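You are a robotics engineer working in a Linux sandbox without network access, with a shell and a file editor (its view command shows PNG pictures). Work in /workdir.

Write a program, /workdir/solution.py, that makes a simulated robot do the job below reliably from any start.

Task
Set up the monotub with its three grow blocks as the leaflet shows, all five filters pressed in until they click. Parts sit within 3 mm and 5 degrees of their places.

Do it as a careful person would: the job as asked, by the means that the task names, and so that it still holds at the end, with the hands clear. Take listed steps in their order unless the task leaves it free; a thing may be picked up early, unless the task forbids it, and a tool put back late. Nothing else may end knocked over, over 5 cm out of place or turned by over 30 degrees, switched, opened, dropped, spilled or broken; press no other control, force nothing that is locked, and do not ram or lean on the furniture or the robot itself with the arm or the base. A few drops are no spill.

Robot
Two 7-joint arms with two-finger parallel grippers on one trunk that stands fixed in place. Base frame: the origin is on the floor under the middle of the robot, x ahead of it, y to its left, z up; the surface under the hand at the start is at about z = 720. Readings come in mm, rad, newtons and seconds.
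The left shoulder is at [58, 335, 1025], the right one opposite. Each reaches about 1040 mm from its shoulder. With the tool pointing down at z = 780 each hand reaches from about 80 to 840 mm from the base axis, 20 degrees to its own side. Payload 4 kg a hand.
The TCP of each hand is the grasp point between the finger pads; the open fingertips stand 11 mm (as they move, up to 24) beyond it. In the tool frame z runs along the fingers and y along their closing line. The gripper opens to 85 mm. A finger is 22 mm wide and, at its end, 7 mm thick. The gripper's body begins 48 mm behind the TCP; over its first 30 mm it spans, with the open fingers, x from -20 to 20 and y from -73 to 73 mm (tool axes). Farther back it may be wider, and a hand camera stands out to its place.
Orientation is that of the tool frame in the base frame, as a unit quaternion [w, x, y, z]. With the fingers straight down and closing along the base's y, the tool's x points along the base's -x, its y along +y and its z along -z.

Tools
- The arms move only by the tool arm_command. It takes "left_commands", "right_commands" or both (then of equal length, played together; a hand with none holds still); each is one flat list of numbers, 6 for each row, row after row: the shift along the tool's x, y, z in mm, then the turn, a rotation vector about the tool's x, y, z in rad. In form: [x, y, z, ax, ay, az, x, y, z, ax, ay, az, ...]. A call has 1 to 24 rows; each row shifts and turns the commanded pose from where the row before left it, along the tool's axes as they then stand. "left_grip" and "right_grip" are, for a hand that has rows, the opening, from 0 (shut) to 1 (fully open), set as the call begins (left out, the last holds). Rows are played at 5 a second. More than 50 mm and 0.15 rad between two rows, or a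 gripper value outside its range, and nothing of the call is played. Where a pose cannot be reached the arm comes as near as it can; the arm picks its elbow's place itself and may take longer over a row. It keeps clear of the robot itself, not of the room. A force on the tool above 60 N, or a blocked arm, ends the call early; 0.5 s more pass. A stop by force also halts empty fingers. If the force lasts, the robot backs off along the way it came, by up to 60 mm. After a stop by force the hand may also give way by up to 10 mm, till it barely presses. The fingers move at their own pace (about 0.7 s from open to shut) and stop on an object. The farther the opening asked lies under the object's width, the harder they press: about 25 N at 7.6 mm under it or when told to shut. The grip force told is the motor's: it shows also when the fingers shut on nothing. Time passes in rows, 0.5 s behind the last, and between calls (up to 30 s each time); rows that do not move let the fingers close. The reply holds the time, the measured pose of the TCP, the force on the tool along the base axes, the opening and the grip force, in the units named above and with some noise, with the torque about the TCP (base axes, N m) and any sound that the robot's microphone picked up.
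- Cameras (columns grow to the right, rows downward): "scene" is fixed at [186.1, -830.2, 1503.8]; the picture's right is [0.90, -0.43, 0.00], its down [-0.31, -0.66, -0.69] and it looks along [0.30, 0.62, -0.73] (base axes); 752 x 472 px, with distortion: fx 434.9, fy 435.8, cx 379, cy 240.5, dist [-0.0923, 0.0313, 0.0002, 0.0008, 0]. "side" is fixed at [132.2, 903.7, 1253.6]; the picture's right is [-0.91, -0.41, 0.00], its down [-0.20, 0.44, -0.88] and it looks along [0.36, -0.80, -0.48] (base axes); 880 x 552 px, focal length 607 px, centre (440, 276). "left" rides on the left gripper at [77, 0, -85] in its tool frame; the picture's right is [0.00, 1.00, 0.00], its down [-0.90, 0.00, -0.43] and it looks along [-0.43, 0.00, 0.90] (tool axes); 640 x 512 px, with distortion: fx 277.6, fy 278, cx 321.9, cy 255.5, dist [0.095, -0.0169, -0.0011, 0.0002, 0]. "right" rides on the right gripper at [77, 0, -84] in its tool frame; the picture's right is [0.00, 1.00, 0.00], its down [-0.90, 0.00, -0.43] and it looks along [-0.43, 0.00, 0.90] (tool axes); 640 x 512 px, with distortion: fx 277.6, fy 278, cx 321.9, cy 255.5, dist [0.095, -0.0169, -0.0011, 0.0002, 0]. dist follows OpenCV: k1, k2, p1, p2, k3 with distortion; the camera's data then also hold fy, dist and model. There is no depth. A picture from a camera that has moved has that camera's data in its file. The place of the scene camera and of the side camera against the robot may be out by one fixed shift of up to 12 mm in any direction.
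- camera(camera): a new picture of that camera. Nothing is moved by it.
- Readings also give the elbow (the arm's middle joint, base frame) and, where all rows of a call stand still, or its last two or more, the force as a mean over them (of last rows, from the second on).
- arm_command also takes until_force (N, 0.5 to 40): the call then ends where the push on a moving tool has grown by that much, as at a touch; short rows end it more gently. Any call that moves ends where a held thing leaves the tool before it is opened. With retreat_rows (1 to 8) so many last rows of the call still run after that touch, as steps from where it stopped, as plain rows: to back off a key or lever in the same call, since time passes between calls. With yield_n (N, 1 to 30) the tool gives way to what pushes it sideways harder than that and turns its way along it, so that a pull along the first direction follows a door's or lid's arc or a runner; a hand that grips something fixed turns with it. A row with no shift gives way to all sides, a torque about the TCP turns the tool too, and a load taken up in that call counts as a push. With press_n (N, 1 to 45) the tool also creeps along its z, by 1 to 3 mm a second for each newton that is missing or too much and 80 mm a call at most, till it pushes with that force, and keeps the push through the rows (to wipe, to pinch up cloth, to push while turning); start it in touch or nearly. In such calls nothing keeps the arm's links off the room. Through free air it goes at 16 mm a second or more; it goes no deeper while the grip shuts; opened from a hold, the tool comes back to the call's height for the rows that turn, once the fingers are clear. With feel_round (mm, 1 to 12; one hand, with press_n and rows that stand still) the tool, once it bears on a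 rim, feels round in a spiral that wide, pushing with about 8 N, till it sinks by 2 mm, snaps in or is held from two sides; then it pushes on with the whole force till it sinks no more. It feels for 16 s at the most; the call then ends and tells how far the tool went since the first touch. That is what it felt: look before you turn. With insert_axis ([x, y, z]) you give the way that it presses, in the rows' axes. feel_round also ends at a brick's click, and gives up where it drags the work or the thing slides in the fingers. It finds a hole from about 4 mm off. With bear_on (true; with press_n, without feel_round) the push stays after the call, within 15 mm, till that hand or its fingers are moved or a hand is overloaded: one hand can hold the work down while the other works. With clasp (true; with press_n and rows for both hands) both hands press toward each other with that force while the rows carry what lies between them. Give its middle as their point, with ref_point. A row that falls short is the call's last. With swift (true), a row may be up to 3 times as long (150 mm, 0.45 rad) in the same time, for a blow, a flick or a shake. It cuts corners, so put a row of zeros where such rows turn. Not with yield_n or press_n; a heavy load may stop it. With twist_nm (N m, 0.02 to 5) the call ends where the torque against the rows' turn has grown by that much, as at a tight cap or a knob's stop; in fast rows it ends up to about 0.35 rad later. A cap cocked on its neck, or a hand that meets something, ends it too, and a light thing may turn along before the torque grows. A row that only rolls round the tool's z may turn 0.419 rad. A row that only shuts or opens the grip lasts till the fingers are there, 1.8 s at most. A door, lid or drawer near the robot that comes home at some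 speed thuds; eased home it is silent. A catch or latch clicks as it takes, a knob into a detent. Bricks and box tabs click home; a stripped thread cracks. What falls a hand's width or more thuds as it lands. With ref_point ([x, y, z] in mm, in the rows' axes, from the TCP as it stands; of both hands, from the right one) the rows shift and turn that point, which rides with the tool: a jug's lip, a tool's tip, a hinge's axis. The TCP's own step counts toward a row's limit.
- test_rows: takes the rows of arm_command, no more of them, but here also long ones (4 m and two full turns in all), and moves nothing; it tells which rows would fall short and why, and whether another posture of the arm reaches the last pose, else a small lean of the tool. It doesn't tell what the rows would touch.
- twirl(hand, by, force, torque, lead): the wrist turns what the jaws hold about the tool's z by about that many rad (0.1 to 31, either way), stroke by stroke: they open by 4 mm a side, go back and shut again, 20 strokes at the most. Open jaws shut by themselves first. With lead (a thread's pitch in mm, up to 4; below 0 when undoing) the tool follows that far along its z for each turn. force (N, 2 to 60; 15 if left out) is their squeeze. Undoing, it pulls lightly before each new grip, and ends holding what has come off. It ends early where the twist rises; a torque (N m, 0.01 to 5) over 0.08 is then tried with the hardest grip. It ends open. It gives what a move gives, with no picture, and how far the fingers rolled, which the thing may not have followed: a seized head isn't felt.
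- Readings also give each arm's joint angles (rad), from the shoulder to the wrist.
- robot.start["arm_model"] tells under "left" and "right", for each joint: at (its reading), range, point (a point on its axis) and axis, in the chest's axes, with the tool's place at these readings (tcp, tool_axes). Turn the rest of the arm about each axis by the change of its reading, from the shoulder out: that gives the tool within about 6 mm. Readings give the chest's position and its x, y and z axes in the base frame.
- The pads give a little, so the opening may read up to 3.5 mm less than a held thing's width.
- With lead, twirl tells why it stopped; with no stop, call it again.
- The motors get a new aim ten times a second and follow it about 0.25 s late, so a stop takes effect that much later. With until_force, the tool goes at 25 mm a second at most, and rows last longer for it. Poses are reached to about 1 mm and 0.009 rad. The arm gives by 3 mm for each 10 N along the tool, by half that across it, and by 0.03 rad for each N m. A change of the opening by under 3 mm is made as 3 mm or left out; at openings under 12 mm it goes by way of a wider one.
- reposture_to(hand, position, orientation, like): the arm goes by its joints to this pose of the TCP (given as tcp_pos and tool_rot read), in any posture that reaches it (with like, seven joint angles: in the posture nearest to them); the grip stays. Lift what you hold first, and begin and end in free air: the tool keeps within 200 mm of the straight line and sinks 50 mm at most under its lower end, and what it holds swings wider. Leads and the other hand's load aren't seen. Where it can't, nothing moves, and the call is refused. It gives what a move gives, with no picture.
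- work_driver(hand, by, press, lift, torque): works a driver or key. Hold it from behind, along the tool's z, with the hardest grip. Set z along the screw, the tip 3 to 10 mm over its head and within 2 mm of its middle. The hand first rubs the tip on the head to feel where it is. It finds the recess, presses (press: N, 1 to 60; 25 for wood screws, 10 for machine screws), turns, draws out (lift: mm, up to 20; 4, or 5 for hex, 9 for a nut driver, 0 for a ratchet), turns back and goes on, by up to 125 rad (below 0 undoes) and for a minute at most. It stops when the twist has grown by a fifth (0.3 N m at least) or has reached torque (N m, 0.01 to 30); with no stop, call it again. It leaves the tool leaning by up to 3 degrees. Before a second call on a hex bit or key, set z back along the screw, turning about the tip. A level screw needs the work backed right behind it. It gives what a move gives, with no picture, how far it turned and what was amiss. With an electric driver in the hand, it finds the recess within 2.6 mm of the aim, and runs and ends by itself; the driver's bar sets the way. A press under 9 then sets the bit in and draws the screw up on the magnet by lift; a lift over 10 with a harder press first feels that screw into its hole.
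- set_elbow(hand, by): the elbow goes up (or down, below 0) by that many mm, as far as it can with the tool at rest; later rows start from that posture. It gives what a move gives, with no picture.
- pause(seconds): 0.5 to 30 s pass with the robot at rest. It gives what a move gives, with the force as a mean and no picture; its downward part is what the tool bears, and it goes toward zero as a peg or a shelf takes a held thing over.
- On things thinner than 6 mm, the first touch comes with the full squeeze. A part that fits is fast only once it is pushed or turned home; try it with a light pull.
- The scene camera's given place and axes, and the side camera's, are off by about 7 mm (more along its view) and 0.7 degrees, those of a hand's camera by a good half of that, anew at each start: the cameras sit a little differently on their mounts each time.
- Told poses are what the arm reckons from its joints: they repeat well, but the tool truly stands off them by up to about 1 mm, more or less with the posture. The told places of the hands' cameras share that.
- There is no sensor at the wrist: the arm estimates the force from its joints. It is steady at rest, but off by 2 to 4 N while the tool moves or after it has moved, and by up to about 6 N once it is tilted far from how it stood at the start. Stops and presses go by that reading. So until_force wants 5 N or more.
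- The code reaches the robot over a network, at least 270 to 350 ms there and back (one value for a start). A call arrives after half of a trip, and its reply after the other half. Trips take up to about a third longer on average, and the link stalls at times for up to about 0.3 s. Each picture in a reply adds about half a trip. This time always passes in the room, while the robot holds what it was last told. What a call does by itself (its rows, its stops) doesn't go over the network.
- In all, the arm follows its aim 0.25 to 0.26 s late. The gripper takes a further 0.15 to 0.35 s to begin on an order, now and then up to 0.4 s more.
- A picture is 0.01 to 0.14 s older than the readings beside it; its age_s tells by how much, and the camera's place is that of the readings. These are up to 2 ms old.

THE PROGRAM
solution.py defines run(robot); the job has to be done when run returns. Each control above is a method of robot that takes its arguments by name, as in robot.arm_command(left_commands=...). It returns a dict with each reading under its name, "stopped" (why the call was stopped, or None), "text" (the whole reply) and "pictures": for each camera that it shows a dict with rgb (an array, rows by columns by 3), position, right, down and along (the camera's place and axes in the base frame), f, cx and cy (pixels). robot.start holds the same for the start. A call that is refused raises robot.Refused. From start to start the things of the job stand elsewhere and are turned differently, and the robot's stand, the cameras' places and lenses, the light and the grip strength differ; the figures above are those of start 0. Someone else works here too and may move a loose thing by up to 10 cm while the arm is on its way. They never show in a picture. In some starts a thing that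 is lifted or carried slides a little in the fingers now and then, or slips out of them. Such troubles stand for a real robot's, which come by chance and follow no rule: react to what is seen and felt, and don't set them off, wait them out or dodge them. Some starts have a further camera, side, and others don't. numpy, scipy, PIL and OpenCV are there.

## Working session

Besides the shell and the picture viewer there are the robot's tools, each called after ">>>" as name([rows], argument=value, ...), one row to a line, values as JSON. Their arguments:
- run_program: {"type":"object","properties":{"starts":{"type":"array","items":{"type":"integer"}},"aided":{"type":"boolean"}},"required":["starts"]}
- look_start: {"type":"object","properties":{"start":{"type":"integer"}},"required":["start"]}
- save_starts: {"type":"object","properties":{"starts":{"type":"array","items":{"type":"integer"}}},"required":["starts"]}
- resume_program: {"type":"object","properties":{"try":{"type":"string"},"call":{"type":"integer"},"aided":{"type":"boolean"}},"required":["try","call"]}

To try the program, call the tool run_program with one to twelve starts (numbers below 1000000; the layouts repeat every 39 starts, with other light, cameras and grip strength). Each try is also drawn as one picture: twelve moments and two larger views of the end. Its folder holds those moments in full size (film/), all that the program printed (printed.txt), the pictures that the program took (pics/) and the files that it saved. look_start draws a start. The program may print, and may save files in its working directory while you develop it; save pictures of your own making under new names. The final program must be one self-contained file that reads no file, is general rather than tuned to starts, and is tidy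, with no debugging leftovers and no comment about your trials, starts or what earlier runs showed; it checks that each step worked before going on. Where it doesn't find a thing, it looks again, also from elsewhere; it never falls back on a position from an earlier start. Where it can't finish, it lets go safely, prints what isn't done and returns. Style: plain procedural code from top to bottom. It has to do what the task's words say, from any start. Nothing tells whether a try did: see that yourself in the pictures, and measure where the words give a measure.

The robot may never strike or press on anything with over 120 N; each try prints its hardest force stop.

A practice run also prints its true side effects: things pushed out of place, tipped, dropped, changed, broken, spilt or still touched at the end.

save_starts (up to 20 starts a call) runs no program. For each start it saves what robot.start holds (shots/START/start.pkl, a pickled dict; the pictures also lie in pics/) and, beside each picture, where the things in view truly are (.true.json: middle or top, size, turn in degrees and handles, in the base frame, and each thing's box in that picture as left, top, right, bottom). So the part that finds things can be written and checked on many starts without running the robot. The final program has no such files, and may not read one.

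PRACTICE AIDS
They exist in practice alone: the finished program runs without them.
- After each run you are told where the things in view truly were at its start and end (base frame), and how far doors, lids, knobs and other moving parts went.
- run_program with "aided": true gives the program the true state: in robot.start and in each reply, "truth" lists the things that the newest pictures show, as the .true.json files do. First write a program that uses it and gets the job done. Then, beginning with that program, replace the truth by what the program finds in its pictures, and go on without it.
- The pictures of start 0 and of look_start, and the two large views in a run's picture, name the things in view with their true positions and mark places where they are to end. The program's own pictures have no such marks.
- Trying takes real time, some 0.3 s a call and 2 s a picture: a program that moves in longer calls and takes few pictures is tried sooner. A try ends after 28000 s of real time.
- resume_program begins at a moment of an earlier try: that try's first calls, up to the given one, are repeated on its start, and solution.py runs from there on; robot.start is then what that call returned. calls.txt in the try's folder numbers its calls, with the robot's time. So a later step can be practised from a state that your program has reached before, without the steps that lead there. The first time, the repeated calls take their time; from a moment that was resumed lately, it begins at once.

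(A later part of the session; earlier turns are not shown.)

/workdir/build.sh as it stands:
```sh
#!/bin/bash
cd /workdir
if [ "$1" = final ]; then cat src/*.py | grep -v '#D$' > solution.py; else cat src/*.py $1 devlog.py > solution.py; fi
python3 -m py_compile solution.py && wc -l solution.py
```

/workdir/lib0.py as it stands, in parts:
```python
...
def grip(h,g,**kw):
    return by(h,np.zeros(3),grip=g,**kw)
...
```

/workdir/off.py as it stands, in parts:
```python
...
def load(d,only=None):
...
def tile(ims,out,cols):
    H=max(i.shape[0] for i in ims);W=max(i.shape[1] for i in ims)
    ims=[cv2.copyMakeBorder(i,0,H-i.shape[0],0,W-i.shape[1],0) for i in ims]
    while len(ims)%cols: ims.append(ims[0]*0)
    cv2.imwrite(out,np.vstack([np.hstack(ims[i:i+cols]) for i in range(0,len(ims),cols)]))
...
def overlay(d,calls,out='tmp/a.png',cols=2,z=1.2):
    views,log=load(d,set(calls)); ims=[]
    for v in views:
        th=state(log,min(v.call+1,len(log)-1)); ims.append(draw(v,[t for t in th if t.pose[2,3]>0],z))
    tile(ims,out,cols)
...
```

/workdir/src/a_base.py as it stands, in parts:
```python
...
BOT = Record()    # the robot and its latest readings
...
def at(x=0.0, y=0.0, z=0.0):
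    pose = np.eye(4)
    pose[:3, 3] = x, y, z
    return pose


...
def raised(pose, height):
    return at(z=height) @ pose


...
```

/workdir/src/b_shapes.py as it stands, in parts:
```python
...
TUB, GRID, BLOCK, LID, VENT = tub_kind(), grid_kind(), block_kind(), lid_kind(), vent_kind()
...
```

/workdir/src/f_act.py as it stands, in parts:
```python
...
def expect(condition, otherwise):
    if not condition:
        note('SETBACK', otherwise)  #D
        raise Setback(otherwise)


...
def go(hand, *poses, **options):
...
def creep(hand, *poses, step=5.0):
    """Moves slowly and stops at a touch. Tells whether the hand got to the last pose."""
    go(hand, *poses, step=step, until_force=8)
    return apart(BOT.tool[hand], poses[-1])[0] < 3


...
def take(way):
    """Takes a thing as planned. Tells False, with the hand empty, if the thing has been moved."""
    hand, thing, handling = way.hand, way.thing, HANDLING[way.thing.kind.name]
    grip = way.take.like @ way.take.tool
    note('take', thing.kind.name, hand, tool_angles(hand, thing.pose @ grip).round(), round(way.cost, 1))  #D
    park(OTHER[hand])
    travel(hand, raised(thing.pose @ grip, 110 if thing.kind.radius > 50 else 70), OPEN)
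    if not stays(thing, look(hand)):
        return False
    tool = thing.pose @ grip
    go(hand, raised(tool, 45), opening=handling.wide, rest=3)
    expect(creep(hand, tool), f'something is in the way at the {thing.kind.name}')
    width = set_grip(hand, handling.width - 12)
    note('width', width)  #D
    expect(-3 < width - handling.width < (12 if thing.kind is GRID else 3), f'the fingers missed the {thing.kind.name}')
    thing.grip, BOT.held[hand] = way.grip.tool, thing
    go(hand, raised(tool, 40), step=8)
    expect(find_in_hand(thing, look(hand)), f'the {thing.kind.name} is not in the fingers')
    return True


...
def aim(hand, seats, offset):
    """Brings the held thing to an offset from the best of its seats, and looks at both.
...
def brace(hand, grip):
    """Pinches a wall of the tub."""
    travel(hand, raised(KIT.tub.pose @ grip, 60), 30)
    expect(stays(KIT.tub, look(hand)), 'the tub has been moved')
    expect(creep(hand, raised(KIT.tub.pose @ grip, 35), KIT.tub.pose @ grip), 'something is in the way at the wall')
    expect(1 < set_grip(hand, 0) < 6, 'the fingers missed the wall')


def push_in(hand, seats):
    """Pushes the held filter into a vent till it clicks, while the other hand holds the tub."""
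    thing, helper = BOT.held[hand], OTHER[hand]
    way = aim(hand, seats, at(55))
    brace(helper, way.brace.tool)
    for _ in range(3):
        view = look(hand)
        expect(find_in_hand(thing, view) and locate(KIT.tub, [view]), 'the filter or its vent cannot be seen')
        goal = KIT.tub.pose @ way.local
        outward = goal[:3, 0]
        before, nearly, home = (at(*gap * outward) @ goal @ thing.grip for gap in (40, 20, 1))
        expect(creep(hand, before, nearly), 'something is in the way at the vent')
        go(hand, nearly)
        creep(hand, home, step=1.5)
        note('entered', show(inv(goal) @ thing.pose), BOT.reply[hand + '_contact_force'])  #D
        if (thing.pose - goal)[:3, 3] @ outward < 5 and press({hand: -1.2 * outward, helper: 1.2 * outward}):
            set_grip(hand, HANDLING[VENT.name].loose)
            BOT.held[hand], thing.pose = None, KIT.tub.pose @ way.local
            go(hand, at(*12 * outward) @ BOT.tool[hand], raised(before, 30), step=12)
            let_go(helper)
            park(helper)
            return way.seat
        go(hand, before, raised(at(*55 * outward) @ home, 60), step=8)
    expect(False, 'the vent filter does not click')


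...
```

```bash
cd /workdir && cut -c1-170 runs/014_start1/log.txt | grep -v -E "search|survey" | grep -v -E "t[0-9]+ locate .* 0\.[6-9]" | head -150
```

```text
11 t20 take drain grid left [186.  15.   0.] 1.7
17 t67 width 6.0
19 t69 in hand drain grid (-1.1 -0.1 0.5 | 0.0 -0.4 0.0) 0.79 170
20 t69 HEARD thud
20 t72 stopped stopped in row 6 (left hand): the held thing left the tool; the commanded pose is now the  {'left': ('(684.6 38.5 925.5 | 179.9 -15.3 4.3)', [-1.9, -0.2, -
20 t72 SETBACK the drain grid slipped out of the fingers
31 t91 take drain grid left [186.  15.   0.] 1.8
33 t102 short left (771.8 74.3 878.4 | -179.8 -15.0 6.7) (769.0 71.9 877.6 | 180.0 -15.0 6.3)
37 t109 width 6.0
39 t111 in hand drain grid (-1.2 -0.1 0.7 | 0.0 -0.2 0.1) 0.78 170
41 t115 in hand drain grid (0.2 -0.0 0.0 | 0.1 -0.2 -0.0) 0.83 170
43 t119 put drain grid [180.  15.   0.] 0.6
46 t127 in hand drain grid (-0.0 0.2 -0.1 | 0.3 0.0 -0.0) 0.8 170
51 t135 lowered (-0.7 0.9 0.8 | 0.3 0.1 -0.2) [-0.8, 0.9, -0.7]
55 t141 SITS drain grid (0.3 0.8 -0.9 | -0.0 -0.3 -0.3) 0.86 311
55 t141 LEVEL drain grid (0.3 0.8 -0.0 | -0.0 -0.0 -0.4) 0.82 311
55 t141 take grow block left [177.  -0.   0.] 6.8
61 t157 width 54.7
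63 t159 in hand grow block (-0.3 0.1 1.2 | 0.0 -0.4 -0.0) 0.84 66
65 t165 in hand grow block (0.1 0.0 -0.0 | 0.2 -0.0 -0.0) 0.82 66
65 t165 put grow block [180.   0.  11.] 6.8
68 t172 in hand grow block (-0.0 0.0 0.0 | 0.1 0.1 -0.0) 0.79 66
71 t178 lowered (-0.3 0.1 0.1 | 0.1 0.1 0.0) [-1.8, 0.9, 1.8]
77 t187 SITS grow block (0.1 -0.6 0.5 | -0.2 -0.6 0.0) 0.94 66
77 t187 LEVEL grow block (-0.3 -0.4 0.0 | -0.0 -0.0 -0.1) 0.94 66
77 t187 take grow block left [150.  -0.  -0.] 5.7
82 t200 width 55.2
84 t202 in hand grow block (-0.7 0.1 0.8 | 0.1 -0.1 -0.3) 0.75 66
85 t202 HEARD thud
85 t206 stopped stopped in row 9 (left hand): the held thing left the tool; the commanded pose is now the  {'left': ('(571.0 273.2 934.4 | -175.5 -0.1 -17.7)', [1.5, -0.8
85 t206 SETBACK the grow block slipped out of the fingers
96 t224 locate grow block (0.1 -2.0 0.0 | -0.0 -0.0 1.4) 0.08 140
96 t224 take grow block left [162.  -0.  -0.] 5.7
102 t241 width 54.7
104 t243 in hand grow block (0.3 0.1 0.9 | -0.1 -0.3 0.1) 0.86 66
106 t248 in hand grow block (-0.1 -0.1 2.5 | -0.1 -0.2 -0.1) 0.88 66
106 t248 put grow block [180.   1. -11.] 5.8
109 t255 in hand grow block (-0.0 0.1 0.1 | 0.1 -0.0 0.0) 0.74 66
112 t261 lowered (-1.1 0.6 0.1 | 0.2 0.3 0.3) [-2.5, 1.0, -0.8]
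118 t270 SITS grow block (0.6 -0.1 0.8 | -0.7 -0.7 0.0) 0.94 66
118 t270 LEVEL grow block (0.0 0.2 0.0 | -0.0 -0.0 0.1) 0.94 66
118 t270 take grow block left [166.   0.  -0.] 1.1
123 t283 width 54.7
125 t285 in hand grow block (0.2 0.1 0.1 | 0.1 -0.0 0.0) 0.82 66
126 t287 stopped stopped in row 3 (left hand): the held thing left the tool; the commanded pose is now the  {'left': ('(401.1 496.1 922.7 | -179.5 -0.2 -14.1)', [-2.1, 0.
126 t287 SETBACK the grow block slipped out of the fingers
137 t304 locate grow block (-0.6 -0.6 0.0 | 0.0 0.0 1.7) 0.22 66
137 t304 take grow block left [166.  -0.  -0.] 1.1
143 t319 width 54.7
145 t321 in hand grow block (-0.2 0.1 1.1 | -0.1 -0.3 0.0) 0.83 66
146 t327 short left (446.7 -99.2 937.0 | 179.7 -0.3 -0.7) (449.3 -99.1 933.9 | -179.9 -0.3 -0.2)
147 t327 in hand grow block (-0.0 0.0 -0.1 | 0.1 0.0 0.1) 0.8 66
147 t327 put grow block [180.   0.   0.] 1.0
150 t334 in hand grow block (-0.0 -0.0 -0.2 | -0.2 0.2 -0.1) 0.8 66
153 t340 lowered (-0.2 -1.0 0.2 | -0.3 -0.3 0.4) [1.4, -0.5, -1.1]
157 t346 SITS grow block (-0.3 -1.4 0.8 | -0.6 0.1 0.4) 0.94 66
157 t346 LEVEL grow block (-0.2 -1.1 0.0 | -0.0 0.0 0.3) 0.94 66
157 t346 take vent filter right [-262.   -0.   -0.] 0.1
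163 t365 width 37.2
165 t367 in hand vent filter (-0.3 -0.1 0.2 | -0.5 -0.3 0.5) 0.8 77
167 t370 in hand vent filter (-0.2 -0.1 0.2 | -0.2 0.1 0.1) 0.77 77
167 t370 put vent filter [-269.    0.   -1.] 0.1
172 t381 in hand vent filter (-0.0 -0.0 0.0 | -0.1 -0.0 -0.0) 0.78 77
175 t392 entered (1.8 0.4 -0.2 | -0.0 -0.3 -0.4) [-0.1, -0.4, -0.2]
184 t403 pressed 9 snap [[1.0, -16.4, -0.2], [-3.5, 15.0, 4.7]]
189 t409 eased 1 [[0.2, -1.3, -0.1], [1.8, 1.0, 3.0]]
196 t423 SITS vent filter (0.3 -0.0 -0.2 | -0.2 0.1 -0.2) 0.95 70
196 t423 take vent filter left [76. 15.  0.] 2.0
202 t443 width 36.7
204 t445 in hand vent filter (-0.5 0.1 0.2 | -0.1 -0.3 -0.3) 0.85 53
206 t448 in hand vent filter (0.1 -0.0 -0.0 | -0.0 -0.3 0.1) 0.8 53
206 t448 put vent filter [90. 16. -0.] 1.0
211 t459 in hand vent filter (-0.1 -0.0 0.1 | -0.0 0.2 0.1) 0.82 53
214 t469 entered (1.6 0.2 -0.6 | 0.2 0.2 -0.3) [-2.6, 1.7, 0.0]
223 t480 pressed 9 snap [[-2.5, 18.2, 2.2], [-1.2, -16.8, -0.9]]
228 t486 eased 1 [[-1.0, 3.3, -0.8], [-0.4, -1.8, 1.1]]
235 t499 SITS vent filter (0.1 -0.1 0.8 | 0.0 0.5 0.1) 0.87 30
235 t499 take vent filter right [-75. -10.   0.] 1.5
241 t519 width 36.7
243 t521 in hand vent filter (-0.1 0.1 -0.2 | 0.3 0.1 0.0) 0.78 73
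246 t530 in hand vent filter (0.0 0.0 0.0 | 0.1 -0.1 -0.1) 0.79 73
246 t530 locate tub (0.6 -0.1 0.0 | 0.0 -0.0 -0.1) 0.58 135
246 t530 put vent filter [-270.  -10.    0.] 0.0
251 t541 in hand vent filter (-0.0 0.0 0.0 | 0.1 0.0 -0.0) 0.81 73
251 t541 locate tub (1.1 0.5 0.0 | 0.0 -0.0 0.0) 0.54 132
254 t552 entered (1.7 -0.1 -0.4 | -0.1 -0.4 0.2) [-0.4, -2.3, -1.8]
262 t562 pressed 8 snap [[-1.0, -19.1, -1.4], [-1.0, 14.0, 3.3]]
267 t569 eased 1 [[-0.1, -1.9, -1.8], [0.3, 2.1, 3.1]]
274 t582 SITS vent filter (0.9 -0.0 0.2 | 0.0 0.2 0.0) 0.95 70
274 t582 take vent filter right [-279.   -5.    0.] 26.0
279 t595 width 36.7
281 t597 in hand vent filter (0.4 -0.1 -0.5 | -0.3 0.0 -0.1) 0.75 75
284 t606 in hand vent filter (-0.2 -0.1 0.2 | -0.3 0.2 0.0) 0.76 75
288 t612 in hand vent filter (0.1 -0.1 -0.1 | -0.3 -0.1 0.0) 0.76 75
288 t612 locate tub (-0.5 -0.4 0.0 | -0.0 -0.0 0.4) 0.39 43
292 t618 in hand vent filter (0.1 -0.1 -0.1 | -0.2 -0.0 0.1) 0.77 75
296 t625 in hand vent filter (-0.1 -0.0 0.1 | -0.1 0.1 0.0) 0.77 75
296 t625 locate tub (-0.5 -0.6 0.0 | -0.0 -0.0 0.2) 0.35 44
298 t628 SETBACK the tub does not keep still
300 t633 in hand vent filter (0.2 0.0 -0.1 | 0.1 -0.2 -0.1) 0.74 75
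300 t633 put vent filter [-30.  -5.  -1.] 12.4
306 t642 lowered (-0.3 0.2 -0.2 | 0.2 -0.2 -0.0) [0.0, 0.1, -0.5]
320 t667 take vent filter left [149.  10.  -0.] 1.5
326 t685 width 36.7
328 t688 in hand vent filter (0.7 0.1 0.6 | 0.3 -0.5 -0.0) 0.78 53
330 t692 in hand vent filter (-0.2 0.1 0.2 | 0.3 0.3 0.1) 0.85 53
330 t692 locate tub (-0.1 0.1 -0.0 | 0.0 0.0 -0.0) 0.56 186
330 t692 put vent filter [90. 10.  1.] 1.0
335 t703 in hand vent filter (0.0 0.0 -0.1 | 0.0 0.0 -0.0) 0.86 53
338 t713 entered (1.5 -0.0 -0.5 | 0.0 -0.5 -0.3) [1.6, 4.8, 0.6]
346 t723 pressed 8 snap [[0.5, 17.5, 4.7], [0.7, -16.7, -0.4]]
350 t728 eased 3 [[2.1, 6.6, 1.8], [-0.1, -7.1, -0.4]]
357 t742 SITS vent filter (-0.1 0.2 0.3 | 0.0 0.3 -0.1) 0.89 32
357 t742 take lid right [-178.   -0.   -0.] 0.0
363 t757 width 13.9
365 t759 in hand lid (0.7 -0.1 0.7 | -0.2 0.0 -0.0) 0.86 243
367 t764 in hand lid (-0.0 0.0 -0.0 | 0.0 0.0 -0.0) 0.87 243
369 t768 put lid [-180.   -0.   -0.] 0.0
376 t779 lowered (0.3 -0.2 -0.0 | 0.1 0.1 0.2) [0.4, 0.3, -3.7]
380 t785 SITS lid (-0.1 -0.6 -0.3 | -0.1 -0.0 0.2) 0.97 361
380 t785 LEVEL lid (-0.1 -0.6 -0.0 | -0.0 -0.0 0.2) 0.97 361
380 t785 take mist nozzle right [-301.   -0.    0.] 0.0
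386 t802 width 30.0
388 t804 in hand mist nozzle (-0.7 0.2 0.2 | 0.3 0.8 -0.0) 0.79 89
391 t813 in hand mist nozzle (-0.2 -0.1 8.1 | -0.3 0.6 0.0) 0.81 88
391 t813 put mist nozzle [-90.  -1.  -0.] 0.0
396 t822 lowered (-0.0 0.5 -0.1 | 0.1 0.3 -0.0) [0.1, 0.9, -0.4]
400 t828 SITS mist nozzle (0.1 0.4 -0.3 | -0.1 -0.1 0.1) 0.95 79
400 t828 LEVEL mist nozzle (-0.1 0.5 -0.0 | -0.0 -0.0 0.3) 0.95 79
400 t828 take humidity gauge right [-255.   -0.    0.] 0.0
406 t842 width 49.7
408 t845 in hand humidity gauge (0.2 -0.0 -0.1 | -0.1 0.4 0.1) 0.83 95
411 t852 in hand humidity gauge (-0.0 -0.0 0.0 | -0.0 0.1 -0.0) 0.8 95
411 t852 put humidity gauge [-90.  -1.  -0.] 0.0
417 t862 lowered (-0.2 -0.0 0.6 | 0.3 0.0 0.1) [0.9, 0.0, 0.5]
421 t868 SITS humidity gauge (-0.3 -0.6 0.1 | -0.2 0.4 -0.3) 0.93 84
421 t868 LEVEL humidity gauge (-0.1 -0.6 0.0 | -0.0 0.0 -1.2) 0.93 84
421 t868 take fan right [-300.    0.    0.] 0.0
427 t884 width 49.9
429 t886 in hand fan (0.5 -0.0 -0.0 | -0.4 -0.6 0.1) 0.66 101
432 t895 in hand fan (0.2 -0.1 -0.2 | 0.1 0.0 0.0) 0.66 101
432 t895 put fan [-90.   1.  -0.] 0.0
436 t902 lowered (-0.2 -0.1 0.2 | 0.1 0.1 -0.2) [0.4, -0.3, 0.5]
440 t908 SITS fan (0.3 -0.3 -0.3 | -0.2 -1.2 0.0) 0.81 101
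440 t908 LEVEL fan (-0.1 -0.2 -0.0 | -0.0 -0.0 0.1) 0.81 101
440 t908 take fan filter right [-284.   -0.    0.] 0.0
446 t923 width 49.9
448 t925 in hand fan filter (-0.1 -0.0 1.9 | -0.2 -0.7 0.0) 0.89 84
451 t934 in hand fan filter (-0.0 -0.0 0.1 | 0.1 -0.1 0.0) 0.88 84
451 t934 put fan filter [-90.   1.  -0.] 0.0
```

View /workdir/runs/014_start1/film.png

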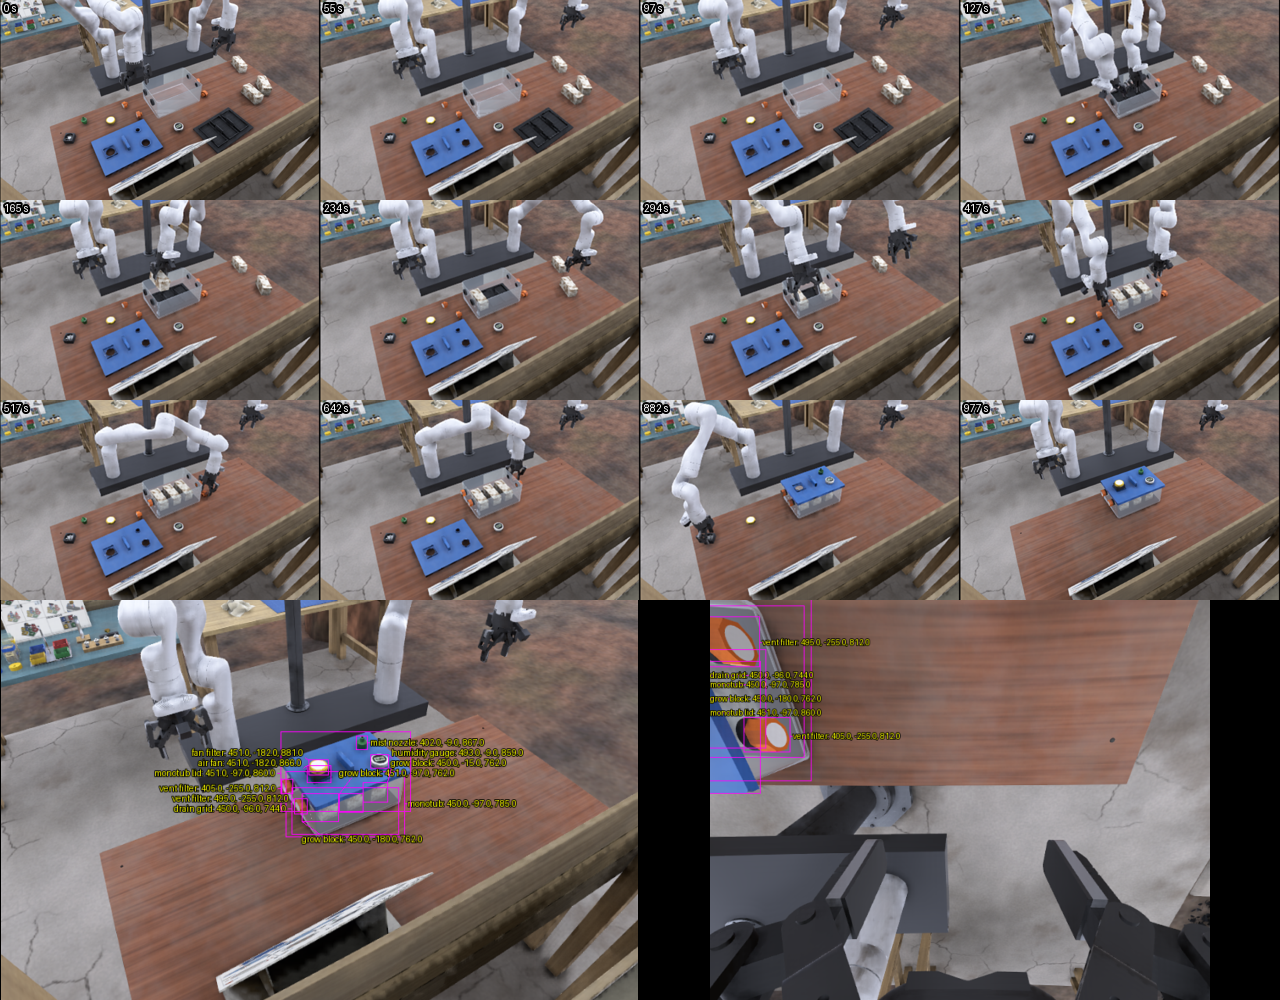

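```bash
cd /workdir && export OPENBLAS_NUM_THREADS=1 && python3 -c "
from off import *
overlay('runs/014_start1',[288,251,335,172],z=1.1)"; cut -c1-170 runs/014_start0/log.txt | grep -v -E "survey" | sed -n '15,60p'
```

```text
11 t19 take drain grid left [148.   9.   0.] 0.5
14 t58 locate drain grid (-0.5 0.2 -0.0 | -0.0 -0.0 0.1) 0.59 313
17 t65 width 5.9
19 t68 in hand drain grid (0.3 0.1 0.4 | 0.2 -0.2 -0.0) 0.73 175
21 t72 in hand drain grid (-0.6 -0.0 3.7 | 0.3 -0.4 0.1) 0.82 176
23 t76 locate tub (-0.1 -0.0 -0.0 | 0.0 0.0 -0.0) 0.89 253
23 t76 put drain grid [180.  10.   0.] 0.0
26 t84 in hand drain grid (-0.0 0.2 -0.0 | 0.2 0.0 -0.1) 0.79 178
33 t94 lowered (-0.1 -0.1 0.2 | 0.0 0.1 -0.1) [-0.4, 0.4, -0.1]
37 t100 locate tub (0.1 -0.3 -0.0 | 0.0 0.0 0.1) 0.76 392
37 t100 SITS drain grid (-0.1 0.4 -1.2 | 0.1 0.3 -0.3) 0.85 317
37 t100 LEVEL drain grid (-0.2 0.5 -0.0 | 0.0 0.0 -0.3) 0.81 326
37 t100 take grow block left [179.  -0.   0.] 5.4
40 t107 locate grow block (-0.3 0.2 0.0 | -0.0 0.0 -0.0) 0.94 66
43 t114 width 54.9
45 t116 in hand grow block (-0.3 0.0 0.6 | 0.0 -0.3 -0.1) 0.8 66
46 t116 HEARD thud
46 t119 stopped stopped in row 8 (left hand): the held thing left the tool; the commanded pose is now the  {'left': ('(449.9 216.9 934.4 | -174.2 -0.2 -0.9)', [-0.5, 0.8,
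46 t119 SETBACK the grow block slipped out of the fingers
57 t136 locate tub (0.4 -0.0 -0.0 | 0.0 -0.0 -0.1) 0.71 606
57 t136 locate lid (0.0 -0.0 0.0 | 0.0 -0.0 -0.0) 0.89 838
57 t136 locate grow block (1.6 -0.1 -0.0 | -0.0 -0.0 -0.9) 0.1 65
57 t136 search grow block None
57 t136 search grow block ('(459.3 384.7 720.0 | -0.0 0.0 96.4)', (0.52), (1.11), 186)
57 t136 locate grow block (0.2 -0.3 -0.0 | 0.0 -0.0 -0.1) 0.89 149
57 t136 locate grow block (-1.7 4.9 -0.0 | 0.0 -0.0 0.8) 0.86 120
57 t136 locate vent filter (0.3 -0.1 -0.0 | -0.0 0.0 0.2) 0.91 195
57 t136 locate vent filter (0.2 -0.4 -0.0 | -0.0 0.0 -0.1) 0.93 188
57 t136 locate vent filter (-0.3 0.4 -0.0 | 0.0 -0.0 -0.7) 0.68 218
57 t136 locate vent filter (-0.2 0.4 -0.0 | 0.0 0.0 -0.4) 0.82 189
57 t136 locate mist nozzle (-0.5 -0.3 0.0 | 0.0 -0.0 0.1) 0.91 81
57 t136 locate humidity gauge (-0.3 -0.3 -0.0 | -0.0 -0.0 0.2) 0.92 152
57 t136 locate fan (-0.3 -0.4 -0.0 | -0.0 -0.0 -0.1) 0.78 300
57 t136 locate fan filter (-0.5 -0.6 -0.0 | -0.0 0.0 0.9) 0.92 228
57 t136 take grow block left [186.   0.   0.] 5.4
60 t146 locate grow block (1.0 -0.2 -0.0 | 0.0 -0.0 0.3) 0.43 66
60 t146 search grow block ('(459.4 383.9 720.0 | 0.0 -0.0 94.5)', (0.62), (1.26), 66)
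63 t154 width 59.9
63 t154 SETBACK the fingers missed the grow block
76 t175 locate tub (-0.5 0.4 -0.0 | 0.0 -0.0 0.1) 0.81 1322
76 t175 locate lid (-0.2 0.0 0.0 | 0.0 -0.0 -0.0) 0.9 1142
76 t175 locate grow block (-1.6 0.2 -0.0 | 0.0 0.0 -0.4) 0.72 151
76 t175 locate grow block (-0.5 0.1 0.0 | 0.0 -0.0 0.1) 0.84 108
76 t175 locate grow block (-0.1 0.2 0.0 | -0.0 0.0 -0.1) 0.92 74
76 t175 locate vent filter (-0.8 0.2 -0.0 | 0.0 -0.0 0.2) 0.9 154
76 t175 locate vent filter (-0.9 0.7 0.0 | -0.0 0.0 -0.1) 0.87 111
```

View /workdir/tmp/a.png

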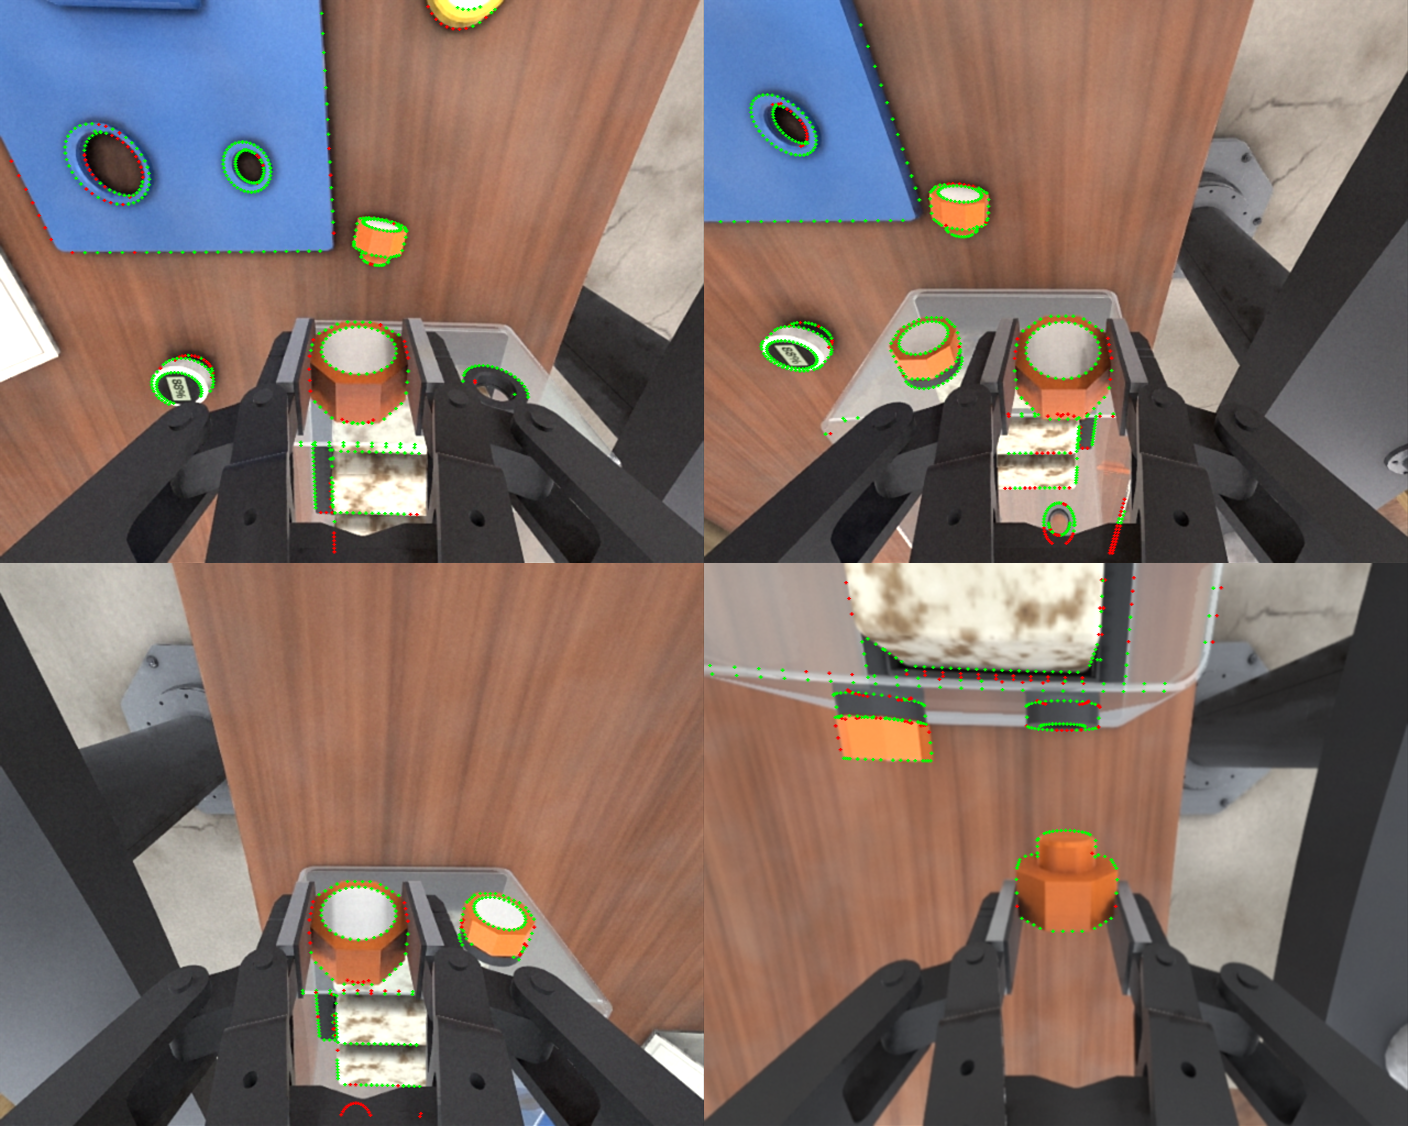

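```bash
cd /workdir && export OPENBLAS_NUM_THREADS=1 && python3 -c "
from off import *
views,log=load('runs/014_start0',{40,45,60})
tile([np.clip(v.image[:,:,::-1],0,255).astype(np.uint8) for v in views],'tmp/a.png',3)
for n in (45,46,47,49,60):
    r=log[n][2]
    print(n,log[n][0],r.get('t'),r.get('left_tcp_pos'),r.get('left_grip_width'),[t for t in (r.get('truth') or []) if t['name']=='grow block' and abs(t['centre'][1]-370)<60])
print(log[46][2]['text'][:600])
print(np.array(log[46][1]['left_commands']).reshape(-1,6))
"
```

```text
45 camera None None None [{'name': 'grow block', 'centre': [448.0, 364.0, 790.0], 'size': [55.0, 130.0, 60.0], 'yaw': -91.0, 'tilt': 0, 'foot_top_z': [760.0, 820.0]}]
46 arm_command 119.0 [449.9, 216.9, 934.4] 43.1 [{'name': 'grow block', 'centre': [458.0, 387.0, 750.0], 'size': [55.0, 130.0, 60.0], 'yaw': -39.0, 'tilt': 89, 'foot_top_z': [721.0, 779.0]}]
47 arm_command 122.2 [380.0, 500.2, 1019.8] 85.1 [{'name': 'grow block', 'centre': [459.0, 385.0, 747.0], 'size': [55.0, 130.0, 60.0], 'yaw': -87.0, 'tilt': 90, 'foot_top_z': [720.0, 775.0]}]
49 camera None None None [{'name': 'grow block', 'centre': [459.0, 385.0, 747.0], 'size': [55.0, 130.0, 60.0], 'yaw': -87.0, 'tilt': 90, 'foot_top_z': [720.0, 775.0]}]
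60 camera None None None [{'name': 'grow block', 'centre': [459.0, 385.0, 747.0], 'size': [55.0, 130.0, 60.0], 'yaw': -87.0, 'tilt': 90, 'foot_top_z': [720.0, 775.0]}]
t: 119.0
left_tcp_pos: [449.9, 216.9, 934.4]
left_tool_rot: [-0.051, 0.999, -0.008, 0.002]
left_contact_force: [-0.5, 0.8, 0.8]
left_torque: [-0.03, -0.06, 0.0]
left_grip_width: 43.1
left_grip_force: 0.0
left_joint angles: [0.136, 0.393, -0.297, 1.78, 0.243, 1.035, -0.527]
left_elbow: [218.1, 314.0, 1413.8]
right_tcp_pos: [378.6, -499.6, 1020.4]
right_tool_rot: [0.001, 1.0, -0.002, -0.002]
right_contact_force: [1.9, 0.1, -1.2]
right_torque: [0.15, 0.38, -0.06]
right_grip_width: 85.1
right_grip_force: 0.0
right_joint angles: [-0.515, 0.162, -0.028, 1.768, 0.007, 1.215, 0.482]
right_elbow: [116.
[[  0.05   0.04 -38.27   0.    -0.    -0.  ]
 [  0.05   0.04 -38.27  -0.     0.     0.  ]
 [  0.05   0.04 -38.27  -0.     0.     0.  ]
 [  1.17  36.24  -0.75   0.02   0.    -0.  ]
 [  1.08  36.22  -1.62   0.02   0.    -0.  ]
 [  0.99  36.17  -2.49   0.02   0.    -0.  ]
 [  0.9   36.1   -3.36   0.02   0.    -0.  ]
 [  0.81  36.02  -4.22   0.02   0.    -0.  ]
 [  0.72  35.91  -5.09   0.02   0.    -0.  ]
 [  0.63  35.77  -5.95   0.02   0.    -0.  ]
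 [  0.54  35.62  -6.81   0.02   0.    -0.  ]
 [  0.     0.     0.    -0.    -0.    -0.  ]
 [  0.     0.     0.     0.     0.     0.  ]]
```

View /workdir/tmp/a.png

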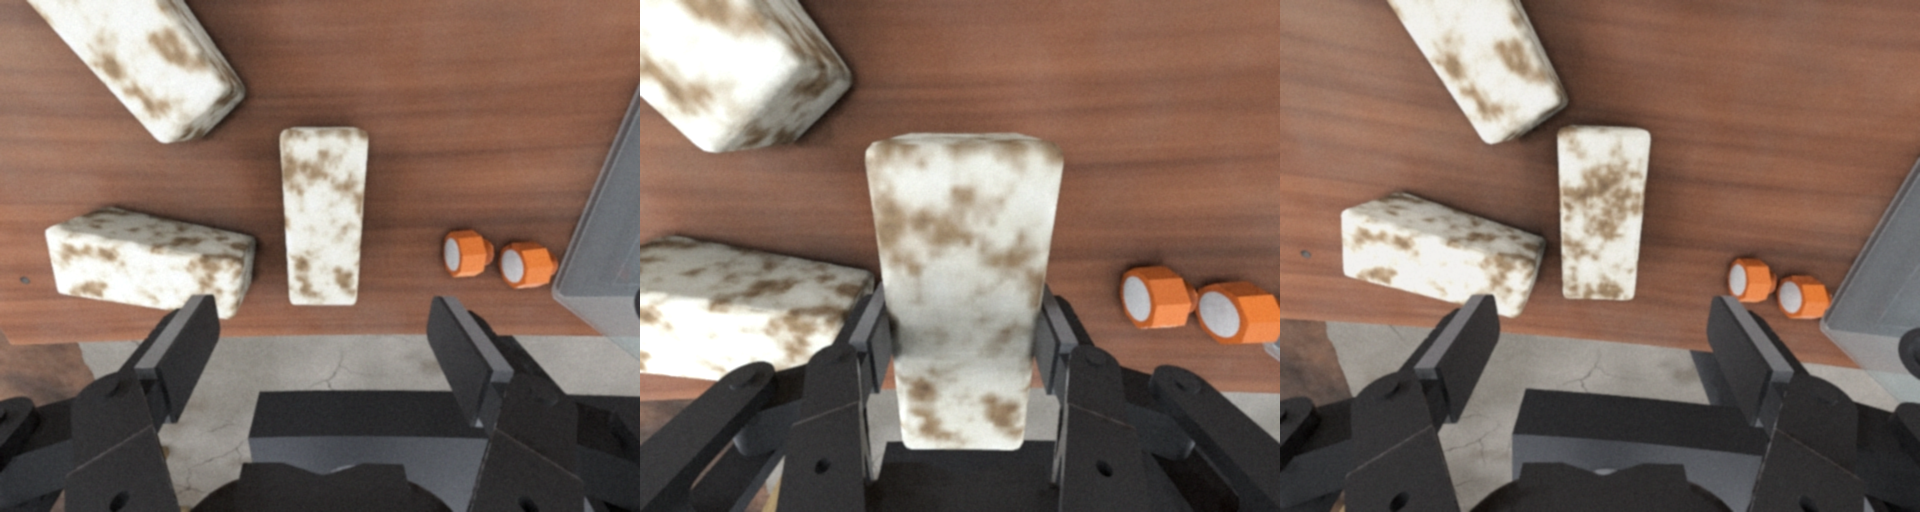

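```bash
cd /workdir && python3 - <<'E'
import re
p='src/f_act.py'; s=open(p).read()
s=s.replace("""    way = aim(hand, seats, at(55))
    brace(helper, way.brace.tool)
""","""    way = aim(hand, seats, at(55) if thing.grip[0, 0] < 0 else at(-30, 0, 45))
    post = BOT.tool[hand]
    brace(helper, way.brace.tool)
""")
s=s.replace("""        expect(creep(hand, before, nearly), 'something is in the way at the vent')
""","""        go(hand, raised(before, 60), step=20)
        expect(creep(hand, before, nearly), 'something is in the way at the vent')
""")
s=s.replace("go(hand, before, raised(at(*55 * outward) @ home, 60), step=8)","go(hand, before, raised(before, 60), post, step=8)")
s=s.replace("(12 if thing.kind is GRID else 3)","(12 if thing.kind is GRID else 6)")
open(p,'w').write(s)
E
./build.sh
```

```text
1407 solution.py
```

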